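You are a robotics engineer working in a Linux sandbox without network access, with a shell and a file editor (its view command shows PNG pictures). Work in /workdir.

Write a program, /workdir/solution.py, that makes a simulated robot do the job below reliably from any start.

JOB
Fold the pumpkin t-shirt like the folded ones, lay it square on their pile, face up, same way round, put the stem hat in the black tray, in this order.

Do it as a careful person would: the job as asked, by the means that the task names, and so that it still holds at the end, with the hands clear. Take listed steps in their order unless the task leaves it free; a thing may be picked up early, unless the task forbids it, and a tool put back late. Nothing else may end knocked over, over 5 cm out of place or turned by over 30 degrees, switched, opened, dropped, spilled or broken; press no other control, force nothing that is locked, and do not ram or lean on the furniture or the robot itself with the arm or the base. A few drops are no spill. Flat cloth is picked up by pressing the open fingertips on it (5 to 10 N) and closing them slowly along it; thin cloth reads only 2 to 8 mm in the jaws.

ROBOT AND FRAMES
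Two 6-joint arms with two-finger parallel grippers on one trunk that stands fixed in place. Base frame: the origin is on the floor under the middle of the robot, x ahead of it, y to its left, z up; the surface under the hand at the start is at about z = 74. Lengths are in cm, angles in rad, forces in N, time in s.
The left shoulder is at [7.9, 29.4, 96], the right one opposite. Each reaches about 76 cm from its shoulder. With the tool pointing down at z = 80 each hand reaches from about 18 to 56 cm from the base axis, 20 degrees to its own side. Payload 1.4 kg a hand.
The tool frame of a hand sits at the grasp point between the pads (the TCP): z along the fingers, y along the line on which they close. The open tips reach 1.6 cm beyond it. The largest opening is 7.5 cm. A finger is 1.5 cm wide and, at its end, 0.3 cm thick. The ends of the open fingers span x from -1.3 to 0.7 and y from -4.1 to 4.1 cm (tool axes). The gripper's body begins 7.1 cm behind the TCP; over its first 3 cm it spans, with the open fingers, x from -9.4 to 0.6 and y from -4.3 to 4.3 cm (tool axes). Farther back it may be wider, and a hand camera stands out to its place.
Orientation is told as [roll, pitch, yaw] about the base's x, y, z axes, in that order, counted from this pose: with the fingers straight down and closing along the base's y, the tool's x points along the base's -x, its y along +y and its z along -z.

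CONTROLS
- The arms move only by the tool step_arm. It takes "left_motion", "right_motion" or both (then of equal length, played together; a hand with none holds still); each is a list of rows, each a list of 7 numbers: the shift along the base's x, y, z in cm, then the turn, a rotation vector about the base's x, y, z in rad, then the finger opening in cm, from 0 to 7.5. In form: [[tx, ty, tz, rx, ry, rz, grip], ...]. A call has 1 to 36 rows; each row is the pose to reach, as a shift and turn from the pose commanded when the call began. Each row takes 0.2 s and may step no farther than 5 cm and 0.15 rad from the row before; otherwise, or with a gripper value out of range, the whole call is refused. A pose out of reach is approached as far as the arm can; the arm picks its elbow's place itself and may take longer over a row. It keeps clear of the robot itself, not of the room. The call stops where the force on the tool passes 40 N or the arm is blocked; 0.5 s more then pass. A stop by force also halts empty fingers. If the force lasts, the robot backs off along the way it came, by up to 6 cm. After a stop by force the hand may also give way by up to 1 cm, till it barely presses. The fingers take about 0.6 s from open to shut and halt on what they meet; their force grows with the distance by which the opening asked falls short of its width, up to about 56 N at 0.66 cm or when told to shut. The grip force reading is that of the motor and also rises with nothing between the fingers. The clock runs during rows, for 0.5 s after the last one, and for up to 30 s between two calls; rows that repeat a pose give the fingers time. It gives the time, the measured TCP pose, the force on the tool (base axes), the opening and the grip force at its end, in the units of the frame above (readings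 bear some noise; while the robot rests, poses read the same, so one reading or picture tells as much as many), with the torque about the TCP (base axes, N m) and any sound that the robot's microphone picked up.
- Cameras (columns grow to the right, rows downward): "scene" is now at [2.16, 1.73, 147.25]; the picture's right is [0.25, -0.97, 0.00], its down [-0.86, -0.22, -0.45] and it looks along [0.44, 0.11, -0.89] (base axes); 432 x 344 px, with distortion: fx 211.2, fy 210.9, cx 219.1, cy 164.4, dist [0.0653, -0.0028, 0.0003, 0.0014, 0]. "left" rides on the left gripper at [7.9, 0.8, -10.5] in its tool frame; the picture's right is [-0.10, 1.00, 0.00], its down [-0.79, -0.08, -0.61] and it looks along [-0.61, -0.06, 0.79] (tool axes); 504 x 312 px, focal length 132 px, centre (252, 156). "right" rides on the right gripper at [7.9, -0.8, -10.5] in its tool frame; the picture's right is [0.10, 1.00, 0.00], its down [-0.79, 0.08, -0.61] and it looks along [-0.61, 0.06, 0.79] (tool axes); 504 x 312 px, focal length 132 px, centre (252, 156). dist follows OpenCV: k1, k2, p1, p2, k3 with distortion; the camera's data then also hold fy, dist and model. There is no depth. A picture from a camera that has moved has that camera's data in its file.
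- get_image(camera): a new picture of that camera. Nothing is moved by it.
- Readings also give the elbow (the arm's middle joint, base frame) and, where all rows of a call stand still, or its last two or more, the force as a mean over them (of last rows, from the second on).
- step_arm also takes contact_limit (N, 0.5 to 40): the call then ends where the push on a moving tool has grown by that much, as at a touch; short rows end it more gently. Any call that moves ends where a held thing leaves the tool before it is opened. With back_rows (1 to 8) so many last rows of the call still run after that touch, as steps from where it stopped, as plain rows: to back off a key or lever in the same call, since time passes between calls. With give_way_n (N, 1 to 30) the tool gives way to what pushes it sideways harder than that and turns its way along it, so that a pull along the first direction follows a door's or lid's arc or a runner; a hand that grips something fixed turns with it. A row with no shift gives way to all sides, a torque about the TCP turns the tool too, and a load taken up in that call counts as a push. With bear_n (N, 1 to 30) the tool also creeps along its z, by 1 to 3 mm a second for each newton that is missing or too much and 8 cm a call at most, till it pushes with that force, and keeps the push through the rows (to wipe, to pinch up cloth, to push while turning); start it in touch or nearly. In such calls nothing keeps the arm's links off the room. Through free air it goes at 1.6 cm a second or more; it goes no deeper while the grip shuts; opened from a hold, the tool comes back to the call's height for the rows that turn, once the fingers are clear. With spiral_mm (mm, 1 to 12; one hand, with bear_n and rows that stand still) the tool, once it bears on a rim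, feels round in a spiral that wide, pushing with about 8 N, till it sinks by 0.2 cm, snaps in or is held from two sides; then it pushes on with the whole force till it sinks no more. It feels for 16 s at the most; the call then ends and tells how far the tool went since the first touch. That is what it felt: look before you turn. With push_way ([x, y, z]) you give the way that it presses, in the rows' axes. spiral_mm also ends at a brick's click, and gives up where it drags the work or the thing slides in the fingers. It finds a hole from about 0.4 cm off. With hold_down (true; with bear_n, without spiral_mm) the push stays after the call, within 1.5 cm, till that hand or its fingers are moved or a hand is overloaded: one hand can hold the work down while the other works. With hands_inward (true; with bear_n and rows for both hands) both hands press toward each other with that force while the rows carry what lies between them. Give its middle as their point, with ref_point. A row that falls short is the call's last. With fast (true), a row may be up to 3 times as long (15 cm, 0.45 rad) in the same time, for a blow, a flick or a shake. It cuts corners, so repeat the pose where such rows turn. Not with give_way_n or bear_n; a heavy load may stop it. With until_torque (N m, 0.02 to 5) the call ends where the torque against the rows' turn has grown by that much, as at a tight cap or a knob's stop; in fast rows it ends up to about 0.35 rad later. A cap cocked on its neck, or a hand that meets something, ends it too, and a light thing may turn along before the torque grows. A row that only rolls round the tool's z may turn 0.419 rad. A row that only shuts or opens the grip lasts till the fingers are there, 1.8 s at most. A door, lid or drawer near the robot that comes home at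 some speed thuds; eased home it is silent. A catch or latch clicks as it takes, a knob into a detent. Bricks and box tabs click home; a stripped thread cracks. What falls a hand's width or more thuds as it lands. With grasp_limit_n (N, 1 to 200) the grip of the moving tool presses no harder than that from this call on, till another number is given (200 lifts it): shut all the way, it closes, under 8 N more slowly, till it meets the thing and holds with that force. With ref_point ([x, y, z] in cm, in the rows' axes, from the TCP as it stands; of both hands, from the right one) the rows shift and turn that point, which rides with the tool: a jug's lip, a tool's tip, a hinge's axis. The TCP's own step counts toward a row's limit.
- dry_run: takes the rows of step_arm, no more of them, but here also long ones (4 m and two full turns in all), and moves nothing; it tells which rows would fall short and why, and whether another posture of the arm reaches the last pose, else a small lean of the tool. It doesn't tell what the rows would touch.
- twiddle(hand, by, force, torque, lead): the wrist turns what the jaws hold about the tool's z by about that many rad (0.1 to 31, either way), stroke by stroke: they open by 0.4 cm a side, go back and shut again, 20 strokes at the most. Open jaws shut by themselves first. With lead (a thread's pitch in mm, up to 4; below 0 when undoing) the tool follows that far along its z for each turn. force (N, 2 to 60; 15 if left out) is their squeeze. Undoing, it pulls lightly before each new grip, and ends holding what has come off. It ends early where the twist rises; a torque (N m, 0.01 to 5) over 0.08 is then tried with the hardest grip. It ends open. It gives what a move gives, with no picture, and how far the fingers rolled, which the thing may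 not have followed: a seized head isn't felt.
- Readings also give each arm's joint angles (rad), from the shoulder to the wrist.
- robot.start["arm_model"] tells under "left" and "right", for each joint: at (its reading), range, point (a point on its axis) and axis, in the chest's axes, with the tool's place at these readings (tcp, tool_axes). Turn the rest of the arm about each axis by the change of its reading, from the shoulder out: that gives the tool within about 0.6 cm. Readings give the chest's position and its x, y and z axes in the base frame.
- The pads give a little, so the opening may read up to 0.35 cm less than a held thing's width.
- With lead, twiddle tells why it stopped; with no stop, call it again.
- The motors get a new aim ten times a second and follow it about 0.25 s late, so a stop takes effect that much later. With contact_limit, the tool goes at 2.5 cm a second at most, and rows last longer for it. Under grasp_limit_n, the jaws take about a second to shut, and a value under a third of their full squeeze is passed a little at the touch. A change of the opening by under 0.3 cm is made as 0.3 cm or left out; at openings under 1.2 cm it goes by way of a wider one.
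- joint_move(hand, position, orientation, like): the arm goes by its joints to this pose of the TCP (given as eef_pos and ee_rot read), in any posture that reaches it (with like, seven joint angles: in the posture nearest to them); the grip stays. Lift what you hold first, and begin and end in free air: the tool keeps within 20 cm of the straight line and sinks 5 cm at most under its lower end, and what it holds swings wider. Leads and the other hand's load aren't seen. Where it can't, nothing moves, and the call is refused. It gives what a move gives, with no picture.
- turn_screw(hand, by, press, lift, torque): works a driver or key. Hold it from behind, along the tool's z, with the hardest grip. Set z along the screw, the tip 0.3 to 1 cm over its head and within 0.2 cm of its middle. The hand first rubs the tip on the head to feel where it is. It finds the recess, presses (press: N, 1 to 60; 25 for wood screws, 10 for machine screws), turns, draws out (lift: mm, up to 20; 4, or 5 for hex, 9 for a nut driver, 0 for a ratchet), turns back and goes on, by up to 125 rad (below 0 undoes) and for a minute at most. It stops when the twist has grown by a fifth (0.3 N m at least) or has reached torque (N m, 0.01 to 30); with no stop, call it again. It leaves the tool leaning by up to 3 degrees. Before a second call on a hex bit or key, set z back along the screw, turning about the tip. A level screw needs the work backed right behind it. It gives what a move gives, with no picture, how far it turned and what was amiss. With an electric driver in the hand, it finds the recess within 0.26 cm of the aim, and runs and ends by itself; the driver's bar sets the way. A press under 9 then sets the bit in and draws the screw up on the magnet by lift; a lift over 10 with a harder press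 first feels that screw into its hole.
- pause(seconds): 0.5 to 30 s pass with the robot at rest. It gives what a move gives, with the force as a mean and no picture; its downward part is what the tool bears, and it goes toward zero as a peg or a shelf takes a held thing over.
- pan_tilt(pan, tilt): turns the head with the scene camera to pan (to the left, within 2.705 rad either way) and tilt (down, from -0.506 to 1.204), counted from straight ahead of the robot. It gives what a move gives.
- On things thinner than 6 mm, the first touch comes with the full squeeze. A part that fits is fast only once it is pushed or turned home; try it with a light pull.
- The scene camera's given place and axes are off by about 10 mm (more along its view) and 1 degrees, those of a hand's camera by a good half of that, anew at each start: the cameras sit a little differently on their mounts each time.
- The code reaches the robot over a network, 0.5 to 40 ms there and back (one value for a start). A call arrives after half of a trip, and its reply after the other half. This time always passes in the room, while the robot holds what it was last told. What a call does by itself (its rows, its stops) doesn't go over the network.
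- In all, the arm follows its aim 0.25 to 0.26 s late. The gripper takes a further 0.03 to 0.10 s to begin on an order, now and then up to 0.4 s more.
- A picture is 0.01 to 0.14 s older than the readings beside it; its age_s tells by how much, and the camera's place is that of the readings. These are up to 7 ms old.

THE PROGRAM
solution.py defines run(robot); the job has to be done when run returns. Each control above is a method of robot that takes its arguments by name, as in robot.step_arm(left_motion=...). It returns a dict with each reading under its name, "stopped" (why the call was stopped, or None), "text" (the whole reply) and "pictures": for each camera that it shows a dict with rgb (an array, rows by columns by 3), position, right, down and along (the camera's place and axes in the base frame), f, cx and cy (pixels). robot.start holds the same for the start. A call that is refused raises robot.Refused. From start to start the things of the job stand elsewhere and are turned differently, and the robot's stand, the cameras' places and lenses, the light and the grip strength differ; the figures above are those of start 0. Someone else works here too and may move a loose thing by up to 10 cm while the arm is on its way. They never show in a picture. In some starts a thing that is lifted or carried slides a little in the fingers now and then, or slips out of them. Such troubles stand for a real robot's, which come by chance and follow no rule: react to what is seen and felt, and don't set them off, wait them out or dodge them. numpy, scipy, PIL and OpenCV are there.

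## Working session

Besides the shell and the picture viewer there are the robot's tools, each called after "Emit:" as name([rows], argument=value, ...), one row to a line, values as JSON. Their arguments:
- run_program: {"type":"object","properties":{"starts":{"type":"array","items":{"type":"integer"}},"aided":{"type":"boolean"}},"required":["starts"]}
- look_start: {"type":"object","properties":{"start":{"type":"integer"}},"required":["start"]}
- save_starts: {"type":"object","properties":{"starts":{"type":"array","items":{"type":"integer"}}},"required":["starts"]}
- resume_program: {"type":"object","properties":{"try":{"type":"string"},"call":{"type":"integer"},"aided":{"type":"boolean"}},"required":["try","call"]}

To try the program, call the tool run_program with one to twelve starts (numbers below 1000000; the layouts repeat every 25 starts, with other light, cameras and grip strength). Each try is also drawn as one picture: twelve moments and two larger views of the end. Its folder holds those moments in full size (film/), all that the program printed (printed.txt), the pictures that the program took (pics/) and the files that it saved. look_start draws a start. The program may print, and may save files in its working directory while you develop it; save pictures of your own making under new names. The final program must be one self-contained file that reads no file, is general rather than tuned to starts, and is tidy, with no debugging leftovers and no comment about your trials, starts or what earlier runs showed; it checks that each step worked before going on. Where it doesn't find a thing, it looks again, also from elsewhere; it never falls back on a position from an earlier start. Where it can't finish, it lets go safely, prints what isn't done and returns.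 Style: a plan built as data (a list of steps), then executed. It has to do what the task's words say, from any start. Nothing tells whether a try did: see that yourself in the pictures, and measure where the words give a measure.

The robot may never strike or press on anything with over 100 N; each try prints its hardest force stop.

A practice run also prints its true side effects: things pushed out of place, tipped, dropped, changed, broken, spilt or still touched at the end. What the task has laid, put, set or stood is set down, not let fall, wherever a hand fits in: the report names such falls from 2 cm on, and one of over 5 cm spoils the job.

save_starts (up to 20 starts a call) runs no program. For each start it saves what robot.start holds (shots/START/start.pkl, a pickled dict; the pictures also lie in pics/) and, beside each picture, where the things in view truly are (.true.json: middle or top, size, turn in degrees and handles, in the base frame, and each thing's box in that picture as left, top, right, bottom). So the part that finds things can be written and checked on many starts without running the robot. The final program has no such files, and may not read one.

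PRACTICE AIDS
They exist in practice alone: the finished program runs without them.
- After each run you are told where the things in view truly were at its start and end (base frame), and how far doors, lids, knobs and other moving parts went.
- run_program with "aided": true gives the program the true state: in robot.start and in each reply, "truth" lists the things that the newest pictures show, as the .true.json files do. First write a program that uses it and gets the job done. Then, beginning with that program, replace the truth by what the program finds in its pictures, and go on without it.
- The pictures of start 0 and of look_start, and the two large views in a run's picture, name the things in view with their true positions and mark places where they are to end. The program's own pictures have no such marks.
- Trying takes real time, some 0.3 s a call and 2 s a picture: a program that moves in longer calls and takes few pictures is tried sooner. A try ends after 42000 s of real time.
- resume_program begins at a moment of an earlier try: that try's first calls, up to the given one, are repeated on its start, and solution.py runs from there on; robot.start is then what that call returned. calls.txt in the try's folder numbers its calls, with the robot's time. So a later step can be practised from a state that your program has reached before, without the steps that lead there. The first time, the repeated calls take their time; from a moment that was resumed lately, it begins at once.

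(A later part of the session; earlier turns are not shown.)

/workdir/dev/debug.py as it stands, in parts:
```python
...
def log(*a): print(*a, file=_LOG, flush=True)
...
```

View /workdir/v/o.png

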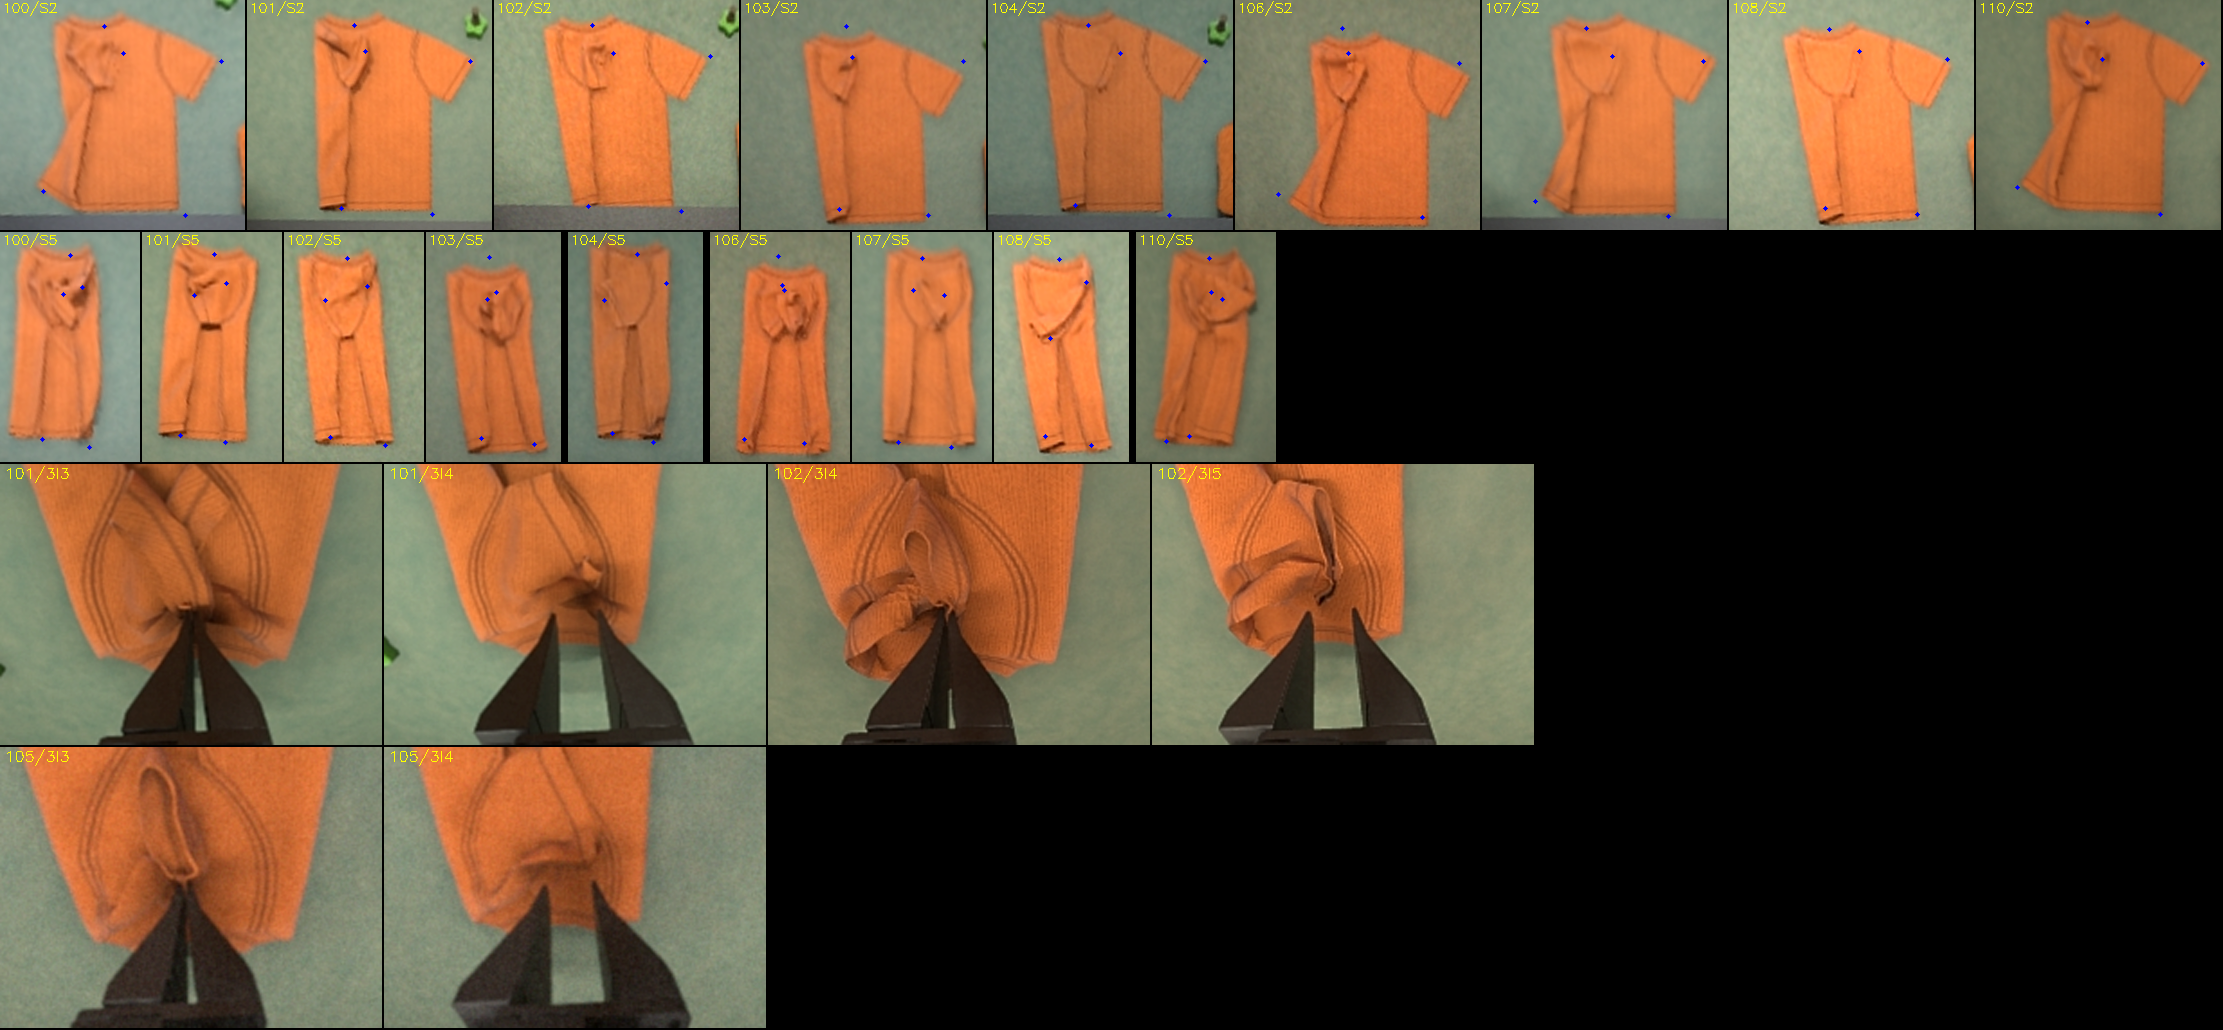

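```bash
cd /workdir/dev; cat > lg.sh <<'E'
#!/bin/bash
# lg.sh run start step [grep -v pattern]
sed -n "/== $3 /,/== $(($3+1)) /p" /workdir/runs/0$1_start$2/log.txt | grep -v -E "${4:-xxxx}" | sed -E 's/\], \[/|/g; s/, / /g; s/ +/ /g' | cut -c1-${W:-150}
E
./lg.sh 24 105 6 "rise|park" | tail -24; ./lg.sh 24 102 6 "rise|park" | tail -20
```

```text
67 [82] pinch_up l[29.8 24.4 74.6][8 -34 -98] F[-2 0 8] o0.34/58 r[29.6 15.3 74.6][-8 -36 91] F[-1 -2 4] o0.26/58 
68 [82] lift l[29.6 24.6 76.2][6 -34 -97] F[0 0 0] o0.34/58 r[29.3 14.1 75.5][-6 -32 89] F[0 1 -1] o0.26/58 
 > take_edge [12.05 5.53 -5.12]
69 [85] carry l[21.1 27.3 93.7][9 -34 -97] F[-1 -2 -1] o0.34/58 r[21. 15.7 94.7][-11 -32 93] F[0 0 -1] o0.26/58 
70 pic 6l3 [[21.5 21.4 96.0|21.4 27.3 92.7|39.1 16.5 75.7|38.5 24.4 77.2]] [45.8 20.5 74.2] 96.1
71 pic 6r3 [[21.5 21.4 96.0|21.4 27.3 92.7|39.1 16.5 75.7|38.5 24.4 77.2]] [45.8 20.5 74.2] 96.1
72 [87] carry l[34.5 26.1 87.6][6 -34 -97] F[-3 -1 0] o0.34/58 r[33.9 14.7 89.2][-6 -34 90] F[-2 -1 0] o0.26/58 
73 pic 6l4 [[35.3 19.9 90.6|34.7 26.2 86.5|39.1 16.5 75.7|38.4 24.4 77.2]] [45.7 20.6 74.2] 90.8
 > match [-2.3 1.1] q0.97 at [45.68 28.3 ]
74 pic 6r4 [[35.3 20.0 90.6|34.7 26.2 86.5|39.1 16.5 75.7|38.4 24.4 77.2]] [45.7 20.6 74.2] 90.8
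 > match [-3. -0.5] q0.96 at [44.41 13.32]
75 [88] carry l[38.8 26.7 79.7][1 -34 -94] F[-2 1 0] o0.34/58 r[37.7 15.6 80.7][-1 -34 87] F[-2 -2 1] o0.26/58 
76 pic 6l5 [[40.3 19.8 82.6|39.0 26.8 78.8|39.1 16.5 75.5|39.0 24.3 74.9]] [45.7 20.6 74.2] 82.6
 > match [ 0.2 -1. ] q0.98 at [45.88 27.3 ]
77 pic 6r5 [[40.3 19.8 82.6|39.0 26.8 78.8|39.1 16.5 75.5|39.0 24.3 74.9]] [45.7 20.6 74.2] 82.6
 > match [0.2 0. ] q0.92 at [44.61 13.32]
78 [90] carry l[42.3 25.6 76.8][0 -34 -94] F[-1 -1 1] o0.34/58 r[41.5 14.6 77.6][-1 -34 87] F[-2 -1 0] o0.26/58 
79 pic 6l6 [[43.9 18.9 79.2|42.3 25.8 75.7|39.4 16.4 75.1|39.4 24.1 74.8]] [45.8 20.5 74.2] 79.4
80 [92] release l[44.3 27.7 81.2][-1 -34 -93] F[-1 0 -1] o2.44/0 r[43.2 12. 81.6][0 -33 86] F[1 2 1] o2.5/0 
81 pic 6l7 [[45.6 19.5 74.5|42.1 26.0 75.6|39.3 16.4 75.2|39.3 24.1 74.9]] [45.8 20.5 74.2] 77.9
82 [93] let_fall l[41.9 34. 84.3][-1 -34 -93] F[0 0 0] o2.44/0 r[39.7 6.1 84.6][0 -32 86] F[2 2 -2] o2.5/0 
85 pic 6s1 [[45.6 19.5 74.5|42.1 26.0 75.6|39.3 16.4 75.2|39.3 24.1 74.9]] [45.8 20.5 74.2] 77.9
 > after: True shirt [27.92 23.87] -4.1 box [37.39 22.49] -3.0 [18.65 16.6 1. ]
== 7 turn the folded shirt round (call 85) bias [-0.8 -2.7]
98 pic 6l5 [[20.2 7.9 94.4|20.8 19.8 92.9|39.3 12.5 75.7|36.8 21.1 75.5]] [45.3 16.2 74.2] 95.4
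99 pic 6r4 [[20.2 7.9 94.4|20.8 19.8 92.9|39.3 12.5 75.7|36.8 21.1 75.5]] [45.3 16.2 74.2] 95.4
100 [126] carry l[33.7 20.7 87.1][6 -33 -91] F[-1 -1 0] o0.34/50 r[32.8 9.6 88.4][-7 -34 96] F[-2 -1 0] o0.31/51 
101 pic 6l6 [[33.1 8.8 88.4|33.8 20.5 86.3|39.3 12.5 75.7|36.7 21.1 75.5]] [45.3 16.2 74.2] 89.0
 > match [-2.1 0.7] q0.95 at [45.02 23.02]
102 pic 6r5 [[33.1 8.8 88.4|33.8 20.5 86.3|39.3 12.5 75.7|36.7 21.1 75.5]] [45.3 16.2 74.2] 89.0
 > match [-0.2 3.6] q0.97 at [45.77 14.9 ]
103 [128] carry l[38.4 21.3 79.9][0 -33 -88] F[-2 -1 0] o0.34/50 r[39.1 10.2 80.4][-1 -34 94] F[-2 0 0] o0.31/51 
104 pic 6l7 [[39.5 9.5 80.8|38.5 21.0 79.2|39.3 12.5 75.6|36.9 21.5 74.9]] [45.3 16.2 74.2] 81.7
 > match [0.3 0.1] q0.96 at [45.32 23.12]
105 pic 6r6 [[39.5 9.5 80.8|38.6 21.0 79.2|39.3 12.5 75.6|36.9 21.5 74.9]] [45.3 16.2 74.2] 81.7
 > match [-1.3 -0.7] q0.94 at [44.47 14.2 ]
106 [130] carry l[42.1 21.8 76.9][0 -33 -88] F[-1 -1 1] o0.34/51 r[41.4 10.7 77.7][-1 -34 94] F[-2 -1 -1] o0.31/51 
107 pic 6l8 [[41.7 10.0 78.0|42.2 21.5 76.2|40.4 12.8 75.0|38.1 21.9 74.9]] [46.3 16.3 74.2] 78.8
108 [132] release l[43.6 24.2 81.2][-1 -33 -87] F[-1 1 -1] o2.45/0 r[43.3 8.3 81.9][0 -33 93] F[0 1 0] o2.51/0 
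109 pic 6l9 [[45.4 10.1 76.5|43.2 21.1 76.7|40.3 12.8 75.1|38.0 21.8 74.9]] [46.3 16.3 74.2] 78.7
110 [132] let_fall l[40.8 30. 84.6][0 -33 -87] F[2 -1 0] o2.45/0 r[40.3 2.1 84.9][0 -32 92] F[1 1 0] o2.51/0 
113 pic 6s1 [[45.4 10.1 76.5|43.2 21.1 76.7|40.3 12.8 75.1|38.0 21.8 74.9]] [46.3 16.3 74.2] 78.7
 > after: True shirt [27.52 16.08] 2.7 box [38.1 18.17] -3.0 [18.27 16.19 1. ]
== 7 turn the folded shirt round (call 113) bias [ 0.1 -2.2]
```

```bash
cd /workdir/dev; for s in 100 102 107 101 104 105; do echo "--- $s"; W=170 ./lg.sh 24 $s 9 "rise|park|pic|match|land_on|come" | head -26 | grep -v -E "reach_over|lift"; done
```

```text
--- 100
== 9 lay the shirt on the pile (call 155) bias [-0.5 -3.2]
165 [203] press l[35.3 17.3 75. ][6 -33 -87] F[-1 0 6] o3.91/0 r[35.7 7.5 74.9][-6 -34 100] F[-1 -2 5] o3.94/0 
168 [205] pinch_up l[37. 17.2 75.1][6 -34 -87] F[-2 0 6] o0.31/56 r[37.6 8.3 75. ][-7 -35 100] F[-3 -1 6] o0.0/41 
170 [208] pinch_up r[37.1 7.5 76.1][-3 -32 98] F[1 1 -1] o5.54/0 
174 [212] press r[35.7 8.2 75. ][-6 -34 99] F[0 -1 4] o4.34/0 
176 [214] pinch_up r[37.7 9.1 75.2][-7 -35 100] F[-3 -1 5] o0.14/26 
 > take_edge [11.12 4.92 -6.25]
 > widen 3.4
183 [222] press l[40.2 17.4 75.5][15 -33 -92] F[-2 0 5] o3.38/0 r[40.3 7.9 75.6][-15 -33 104] F[0 0 2] o3.41/0 
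184 [224] press r[40.8 8.5 75.4][-17 -34 105] F[-1 -1 5] o3.41/0 
185 [226] widen_grip l[41.3 16.8 75.5][30 -32 -100] F[-2 0 6] o0.5/11 r[41.6 9.5 75.1][-31 -33 113] F[0 -1 5] o0.24/56 
 > widen 4.7
192 [234] press l[44.5 18. 76.5][35 -28 -102] F[-4 2 8] o4.66/0 r[44.5 8.5 76.2][-36 -28 115] F[-2 -2 3] o4.7/0 
193 [236] widen_grip l[45.6 17.7 76.2][49 -25 -108] F[-3 1 4] o0.46/56 r[45.2 8.9 75.1][-48 -26 120] F[-1 -2 3] o0.24/56 
197 [240] carry l[43.2 18.1 85.3][0 -32 -84] F[-1 0 -1] o0.44/56 r[43.6 7.5 87.3][-1 -33 96] F[-1 -1 1] o0.24/56 
200 [242] carry l[46.1 18. 98.7][11 -32 -90] F[3 0 1] o0.44/56 r[46.5 7.6 98.1][-12 -39 103] F[3 2 1] o0.24/57 
--- 102
== 9 lay the shirt on the pile (call 131) bias [ 0.1 -2.2]
141 [184] press l[36.1 14. 74.7][6 -34 -93] F[-2 2 8] o3.88/0 r[35.7 3.7 75.3][-5 -33 93] F[-2 -1 7] o3.88/0 
145 [188] press l[36.1 16.7 74.9][6 -33 -93] F[-1 0 5] o3.88/0 r[34.8 6.3 75.8][-5 -34 93] F[0 -2 3] o3.91/0 
148 [190] pinch_up l[37.7 16.3 75. ][6 -34 -93] F[-2 0 7] o0.22/46 r[36.8 6.8 75.7][-6 -35 94] F[-2 -3 4] o0.06/24 
150 [193] pinch_up r[36.5 6.2 77.1][-4 -32 92] F[1 1 0] o5.52/0 
154 [196] press r[35.2 6.7 75.8][-6 -34 93] F[-1 -1 2] o4.31/0 
155 [199] press r[35.5 7. 75.8][-7 -35 94] F[-1 -1 5] o4.31/0 
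157 [201] pinch_up r[37.3 7.4 75.8][-6 -36 94] F[-3 -2 5] o0.15/48 
 > take_edge [11.92 5.69 -6.02]
 > widen 3.4
164 [209] press l[40.4 17. 75.4][16 -32 -98] F[-1 2 4] o3.38/0 r[40. 6.7 76.4][-16 -33 98] F[-1 -2 3] o3.41/0 
165 [211] widen_grip l[41.3 16.5 75.2][29 -32 -106] F[-2 0 6] o0.59/6 r[40.9 8. 76.6][-29 -34 106] F[0 -1 6] o0.25/51 
 > widen 4.7
172 [219] press l[44.3 17.6 76.2][36 -28 -109] F[-2 1 4] o4.65/0 r[43.9 7.1 77.6][-35 -28 108] F[0 -1 2] o4.74/0 
173 [221] press r[44.4 7.7 77.6][-37 -29 109] F[-2 -2 5] o4.71/0 
174 [224] widen_grip l[45.1 17.3 75.4][49 -24 -115] F[-1 1 6] o0.81/16 r[45.1 8.2 77.2][-50 -27 115] F[-2 -2 6] o0.74/10 
--- 107
== 9 lay the shirt on the pile (call 148) bias [-0.7 2.1]
158 [197] press l[33.1 30. 74.9][6 -33 -92] F[-1 1 6] o3.87/0 r[31.6 20.1 76.4][-6 -35 94] F[-1 0 4] o3.92/0 
161 [199] pinch_up l[34.7 29.7 74.9][5 -33 -92] F[-2 2 6] o0.04/35 r[33.3 20.7 76.5][-6 -36 95] F[-2 -1 5] o0.07/38 
163 [202] pinch_up l[34.8 30.3 76.4][3 -34 -90] F[0 0 1] o5.5/0 r[32.9 20. 78. ][-4 -32 93] F[-1 0 -1] o5.52/0 
168 [206] press l[33. 31. 74.8][6 -33 -92] F[-2 1 6] o4.29/0 r[31.4 20. 76.8][-5 -34 94] F[0 -1 2] o4.31/0 
169 [208] press r[31.7 20.4 76.4][-6 -35 94] F[-1 -1 3] o4.31/0 
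172 [210] pinch_up l[34.9 30.7 74.8][5 -34 -91] F[-2 2 7] o0.18/42 r[33.6 21. 76.5][-6 -36 95] F[-2 -2 5] o0.18/43 
 > take_edge [12.76 5.74 -5.01]
 > widen 3.8115621219577083
179 [218] press l[37.9 31.2 75.2][15 -32 -97] F[-1 0 5] o3.78/0 r[36.6 21.1 77.2][-15 -33 99] F[-2 -2 2] o3.85/0 
180 [220] press r[36.8 21.6 77. ][-16 -34 100] F[-1 -2 5] o3.85/0 
181 [222] widen_grip l[38.5 30.9 75.2][28 -31 -105] F[-2 0 7] o0.22/57 r[37.3 22.5 76.8][-29 -34 107] F[-1 0 7] o0.33/58 
 > widen 5.111562121957708
188 [230] press l[42. 32.1 76.5][36 -28 -108] F[0 1 3] o5.1/0 r[40.5 21.9 78.3][-36 -28 110] F[-1 -2 1] o5.15/0 
189 [232] press r[40.9 22.5 78.1][-37 -30 110] F[-1 -2 4] o5.13/0 
190 [234] widen_grip l[42.9 32.1 75.6][48 -23 -114] F[-1 -1 6] o0.4/55 r[41.2 22.8 77. ][-49 -27 115] F[-1 -2 4] o0.42/41 
--- 101
== 9 lay the shirt on the pile (call 123) bias [-1.4 -0.2]
133 [168] press l[31.3 28.6 74.3][6 -33 -93] F[-1 0 6] o3.94/0 r[32.1 18.2 74.4][-5 -33 92] F[-2 -4 4] o3.92/0 
136 [170] pinch_up l[33.1 28.3 74.5][5 -34 -93] F[-2 1 5] o0.11/20 r[34.2 19.2 74.4][-6 -36 93] F[-2 -2 4] o0.2/53 
 > take_edge [12.14 5.78 -5.79]
 > widen 4.02479166666667
143 [178] press l[36.1 28.8 75. ][15 -32 -98] F[-2 2 7] o4.07/0 r[37.2 18.7 75.4][-16 -33 98] F[-1 0 0] o4.05/0 
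144 [180] press r[37.6 19.3 75. ][-17 -34 99] F[-1 -2 4] o4.05/0 
145 [182] widen_grip l[37. 28.3 75. ][29 -31 -106] F[-1 1 7] o0.37/14 r[38.2 20.4 74.5][-30 -34 106] F[0 0 5] o0.46/8 
149 [185] carry l[38.9 28.8 85. ][0 -34 -90] F[0 1 -1] o0.35/13 r[40. 16.5 86.2][1 -35 89] F[-2 -2 -1] o0.42/5 
152 [188] carry l[42.5 28.4 98.4][11 -32 -96] F[0 0 0] o0.35/13 r[43.7 15.7 98.7][-16 -42 100] F[0 -1 -3] o0.42/6 
153 [192] carry l[18.6 -4.7 98.8][11 -32 -94] F[0 0 -1] o0.35/13 r[18.6 -16.5 99.7][-12 -33 99] F[0 0 0] o0.42/6 
156 [195] carry l[27.8 -4.7 85. ][-6 -33 -85] F[0 0 0] o0.35/13 r[27.4 -17.2 84. ][6 -32 89] F[-3 0 1] o0.42/6 
157 [197] carry l[31.3 -4.6 81.2][-9 -32 -83] F[-1 0 1] o0.35/14 r[30.9 -16.7 80.9][10 -32 86] F[-1 0 0] o0.42/6 
159 [198] release l[33.6 -2.1 85.4][-10 -32 -82] F[0 -1 -1] o2.46/0 r[33.5 -18.8 85.7][11 -32 86] F[-2 1 -1] o2.51/0 
161 [199] let_fall l[30.8 3.5 88.8][-10 -32 -83] F[2 -1 1] o2.46/0 r[31.3 -24.6 89.2][10 -33 86] F[0 0 0] o2.51/0 
171 [215] press l[40.3 19.9 74.5][6 -33 -93] F[-1 0 5] o3.94/0 r[39.8 9.6 74.3][-6 -34 93] F[-1 -1 4] o3.87/0 
175 [218] press l[42.9 20. 74.5][6 -33 -93] F[0 0 3] o3.94/0 r[43.1 10. 75.4][-6 -33 93] F[-1 -1 1] o3.87/0 
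176 [220] press r[43.1 10. 74.4][-6 -34 93] F[-1 -2 4] o3.87/0 
180 [224] press l[45.6 19.9 74.8][6 -33 -93] F[0 -1 0] o3.92/0 r[46.1 9.8 75.1][-5 -33 93] F[-1 0 2] o3.87/0 
181 [226] press l[45.7 19.9 74.4][5 -33 -93] F[-1 0 5] o3.94/0 r[46.2 9.9 74.4][-6 -33 93] F[-1 -2 4] o3.87/0 
184 [228] pinch_up l[45.6 19.9 74.2][0 -34 -89] F[-5 1 7] o0.0/40 r[46.5 10.1 74.2][-1 -33 91] F[-5 -2 5] o0.0/41 
--- 104
== 9 lay the shirt on the pile (call 143) bias [-1.5 -1.6]
153 [204] press l[33.4 10. 74.5][6 -34 -102] F[-1 1 5] o3.87/0 r[32.7 0.1 73.5][-5 -33 85] F[-2 -2 2] o3.88/0 
154 [206] press r[32.7 0.1 73.5][-5 -33 84] F[-2 -4 7] o3.88/0 
158 [209] press r[32.9 -1.1 73.5][-5 -33 85] F[0 0 2] o3.87/0 
159 [212] press r[32.9 -1.1 73.5][-5 -33 85] F[-2 -2 7] o3.88/0 
161 [214] pinch_up l[35.3 9.4 74.6][7 -35 -102] F[-2 1 5] o0.3/53 r[35.2 -0.5 73.4][-6 -35 86] F[-2 -1 5] o0.11/53 
 > take_edge [12.89 5.44 -5.73]
 > widen 3.4
168 [221] press l[38. 9.2 74.7][16 -32 -106] F[-1 0 4] o3.35/0 r[38. -0.8 73.9][-15 -33 91] F[-2 0 3] o3.35/0 
169 [224] widen_grip l[38.9 8.5 74.2][30 -31 -114] F[-2 0 6] o0.59/10 r[39. -0. 73.5][-29 -33 98] F[-2 -2 6] o0.6/8 
173 [227] carry l[41.4 8.8 85.1][-1 -32 -98] F[0 0 -1] o0.55/7 r[40. -4.2 85.4][1 -32 81] F[-1 0 -1] o0.57/6 
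176 [229] carry l[44.5 8. 98.8][11 -33 -104] F[2 -1 1] o0.55/8 r[43.4 -4.9 98.9][-11 -32 88] F[2 1 0] o0.57/6 
177 [233] carry l[23.2 -15.3 99.6][12 -33 -100] F[0 0 0] o0.55/7 r[22.1 -28.2 98.8][-24 -32 98] F[1 1 0] o0.57/5 
 !! right hand out of reach approached as far as the arm can: row 15 (row 15: joint 4 6 at its end (1 is at the shoulder); short by 0.3 cm and 0.122 rad)
180 [234] carry l[22.8 -15.3 99.2][12 -33 -100] F[0 0 1] o0.55/7 r[21.6 -28.3 98.2][-25 -39 87] F[1 2 0] o0.39/53 
 !! right hand out of reach approached as far as the arm can: row 3 (row 3: joint 4 6 at its end (1 is at the shoulder); short by 0.2 cm and 0.105 rad)
 PRINT Trouble in 'lay the shirt on the pile': row 1 steps farther than a row can; nothing moved
182 [241] let_go l[22.7 -15.5 86. ][12 -33 -100] F[0 -1 1] o0.55/8 r[21.3 -27.8 86.6][-27 -38 90] F[2 2 3] o0.39/53 
 !! right hand out of reach approached as far as the arm can: row 3 (row 3: the arm would meet the robot's body; short by 1.2 cm and 0.0 rad)
183 [242] let_go l[22.7 -15.5 85.8][12 -33 -100] F[0 0 0] o4.99/0 r[21.4 -27.8 86.5][-27 -38 90] F[1 1 2] o5.03/0 
194 [259] press l[42.1 1.9 74.2][5 -33 -101] F[0 0 4] o3.88/0 r[37.5 -7.6 73.7][-8 -33 91] F[0 0 5] o3.9/0 
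--- 105
== 9 lay the shirt on the pile (call 103) bias [-0.8 -2.7]
113 [142] press l[33.9 20.7 74.8][6 -33 -95] F[-1 2 6] o3.89/0 r[33. 10.6 74.6][-6 -34 91] F[-1 -2 6] o3.9/0 
116 [144] pinch_up l[35.6 20.4 74.8][5 -34 -95] F[-3 0 5] o0.33/58 r[34.8 11.5 74.7][-6 -36 92] F[-3 -1 5] o0.21/26 
 > take_edge [11.89 5.48 -5.39]
 > widen 3.4
123 [151] press l[38.5 21. 75.2][15 -32 -100] F[-1 0 4] o3.42/0 r[37.5 10.9 75.1][-15 -33 96] F[-1 -1 2] o3.4/0 
124 [154] press r[38. 11.5 75. ][-17 -34 97] F[-1 -2 6] o3.4/0 
125 [156] widen_grip l[39.2 20.5 75.1][29 -32 -108] F[-1 1 6] o0.73/16 r[38.8 12.3 74.8][-30 -34 104] F[0 -1 6] o0.68/18 
129 [159] carry l[41.8 20.3 85.2][-1 -34 -92] F[-1 -1 0] o0.7/15 r[40.1 9. 85.6][0 -33 88] F[0 2 0] o0.65/16 
132 [161] carry l[45.2 20. 98.9][11 -33 -98] F[1 -2 1] o0.69/14 r[43.7 8.8 99.3][-11 -37 95] F[-1 0 -2] o0.65/16 
133 [165] carry l[18.6 -10.2 98.9][12 -34 -94] F[0 -2 2] o0.69/14 r[18.8 -21. 99.3][-12 -33 100] F[1 1 0] o0.65/16 
136 [168] carry l[28.2 -9.3 84.9][-6 -34 -85] F[-2 0 0] o0.69/14 r[27.6 -20.4 84.1][6 -34 90] F[-2 1 0] o0.65/16 
137 [169] carry l[31.3 -9.2 81.4][-9 -34 -83] F[-2 0 0] o0.69/13 r[31. -20.3 80.8][10 -33 88] F[-1 1 1] o0.65/15 
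139 [171] release l[33.5 -6.3 85.3][-10 -32 -81] F[0 -1 -1] o2.52/0 r[33.6 -22.5 85.5][11 -33 87] F[0 1 -1] o2.48/0 
141 [172] let_fall l[30.6 -0.8 88.9][-9 -32 -82] F[2 -2 0] o2.52/0 r[31.2 -28.6 88.6][11 -33 87] F[-1 0 -1] o2.48/0 
151 [188] press l[42.7 11.5 74.5][5 -33 -95] F[-1 1 6] o3.92/1 r[41.2 1.2 74.4][-5 -33 91] F[-1 -1 4] o3.92/0 
155 [191] press l[45.7 11.5 74.6][5 -33 -95] F[-1 -1 1] o3.9/0 r[44.2 1.5 75. ][-5 -33 91] F[-2 0 1] o3.9/0 
156 [193] press l[45.7 11.5 74.5][5 -34 -95] F[-1 0 6] o3.92/0 r[44.2 1.5 74.4][-5 -33 91] F[-1 -1 4] o3.92/0 
160 [196] press l[48.9 12. 74.5][5 -33 -95] F[0 0 3] o3.9/0 r[47. 2. 75.][-5 -33 91] F[-1 0 0] o3.9/0 
161 [198] press r[47. 2. 74.4][-5 -33 91] F[-2 -2 4] o3.92/1 
164 [201] pinch_up l[48.8 12. 74.4][0 -33 -91] F[-4 1 4] o0.0/45 r[46.9 2. 74.2][0 -33 88] F[-5 -2 5] o0.0/40 
```

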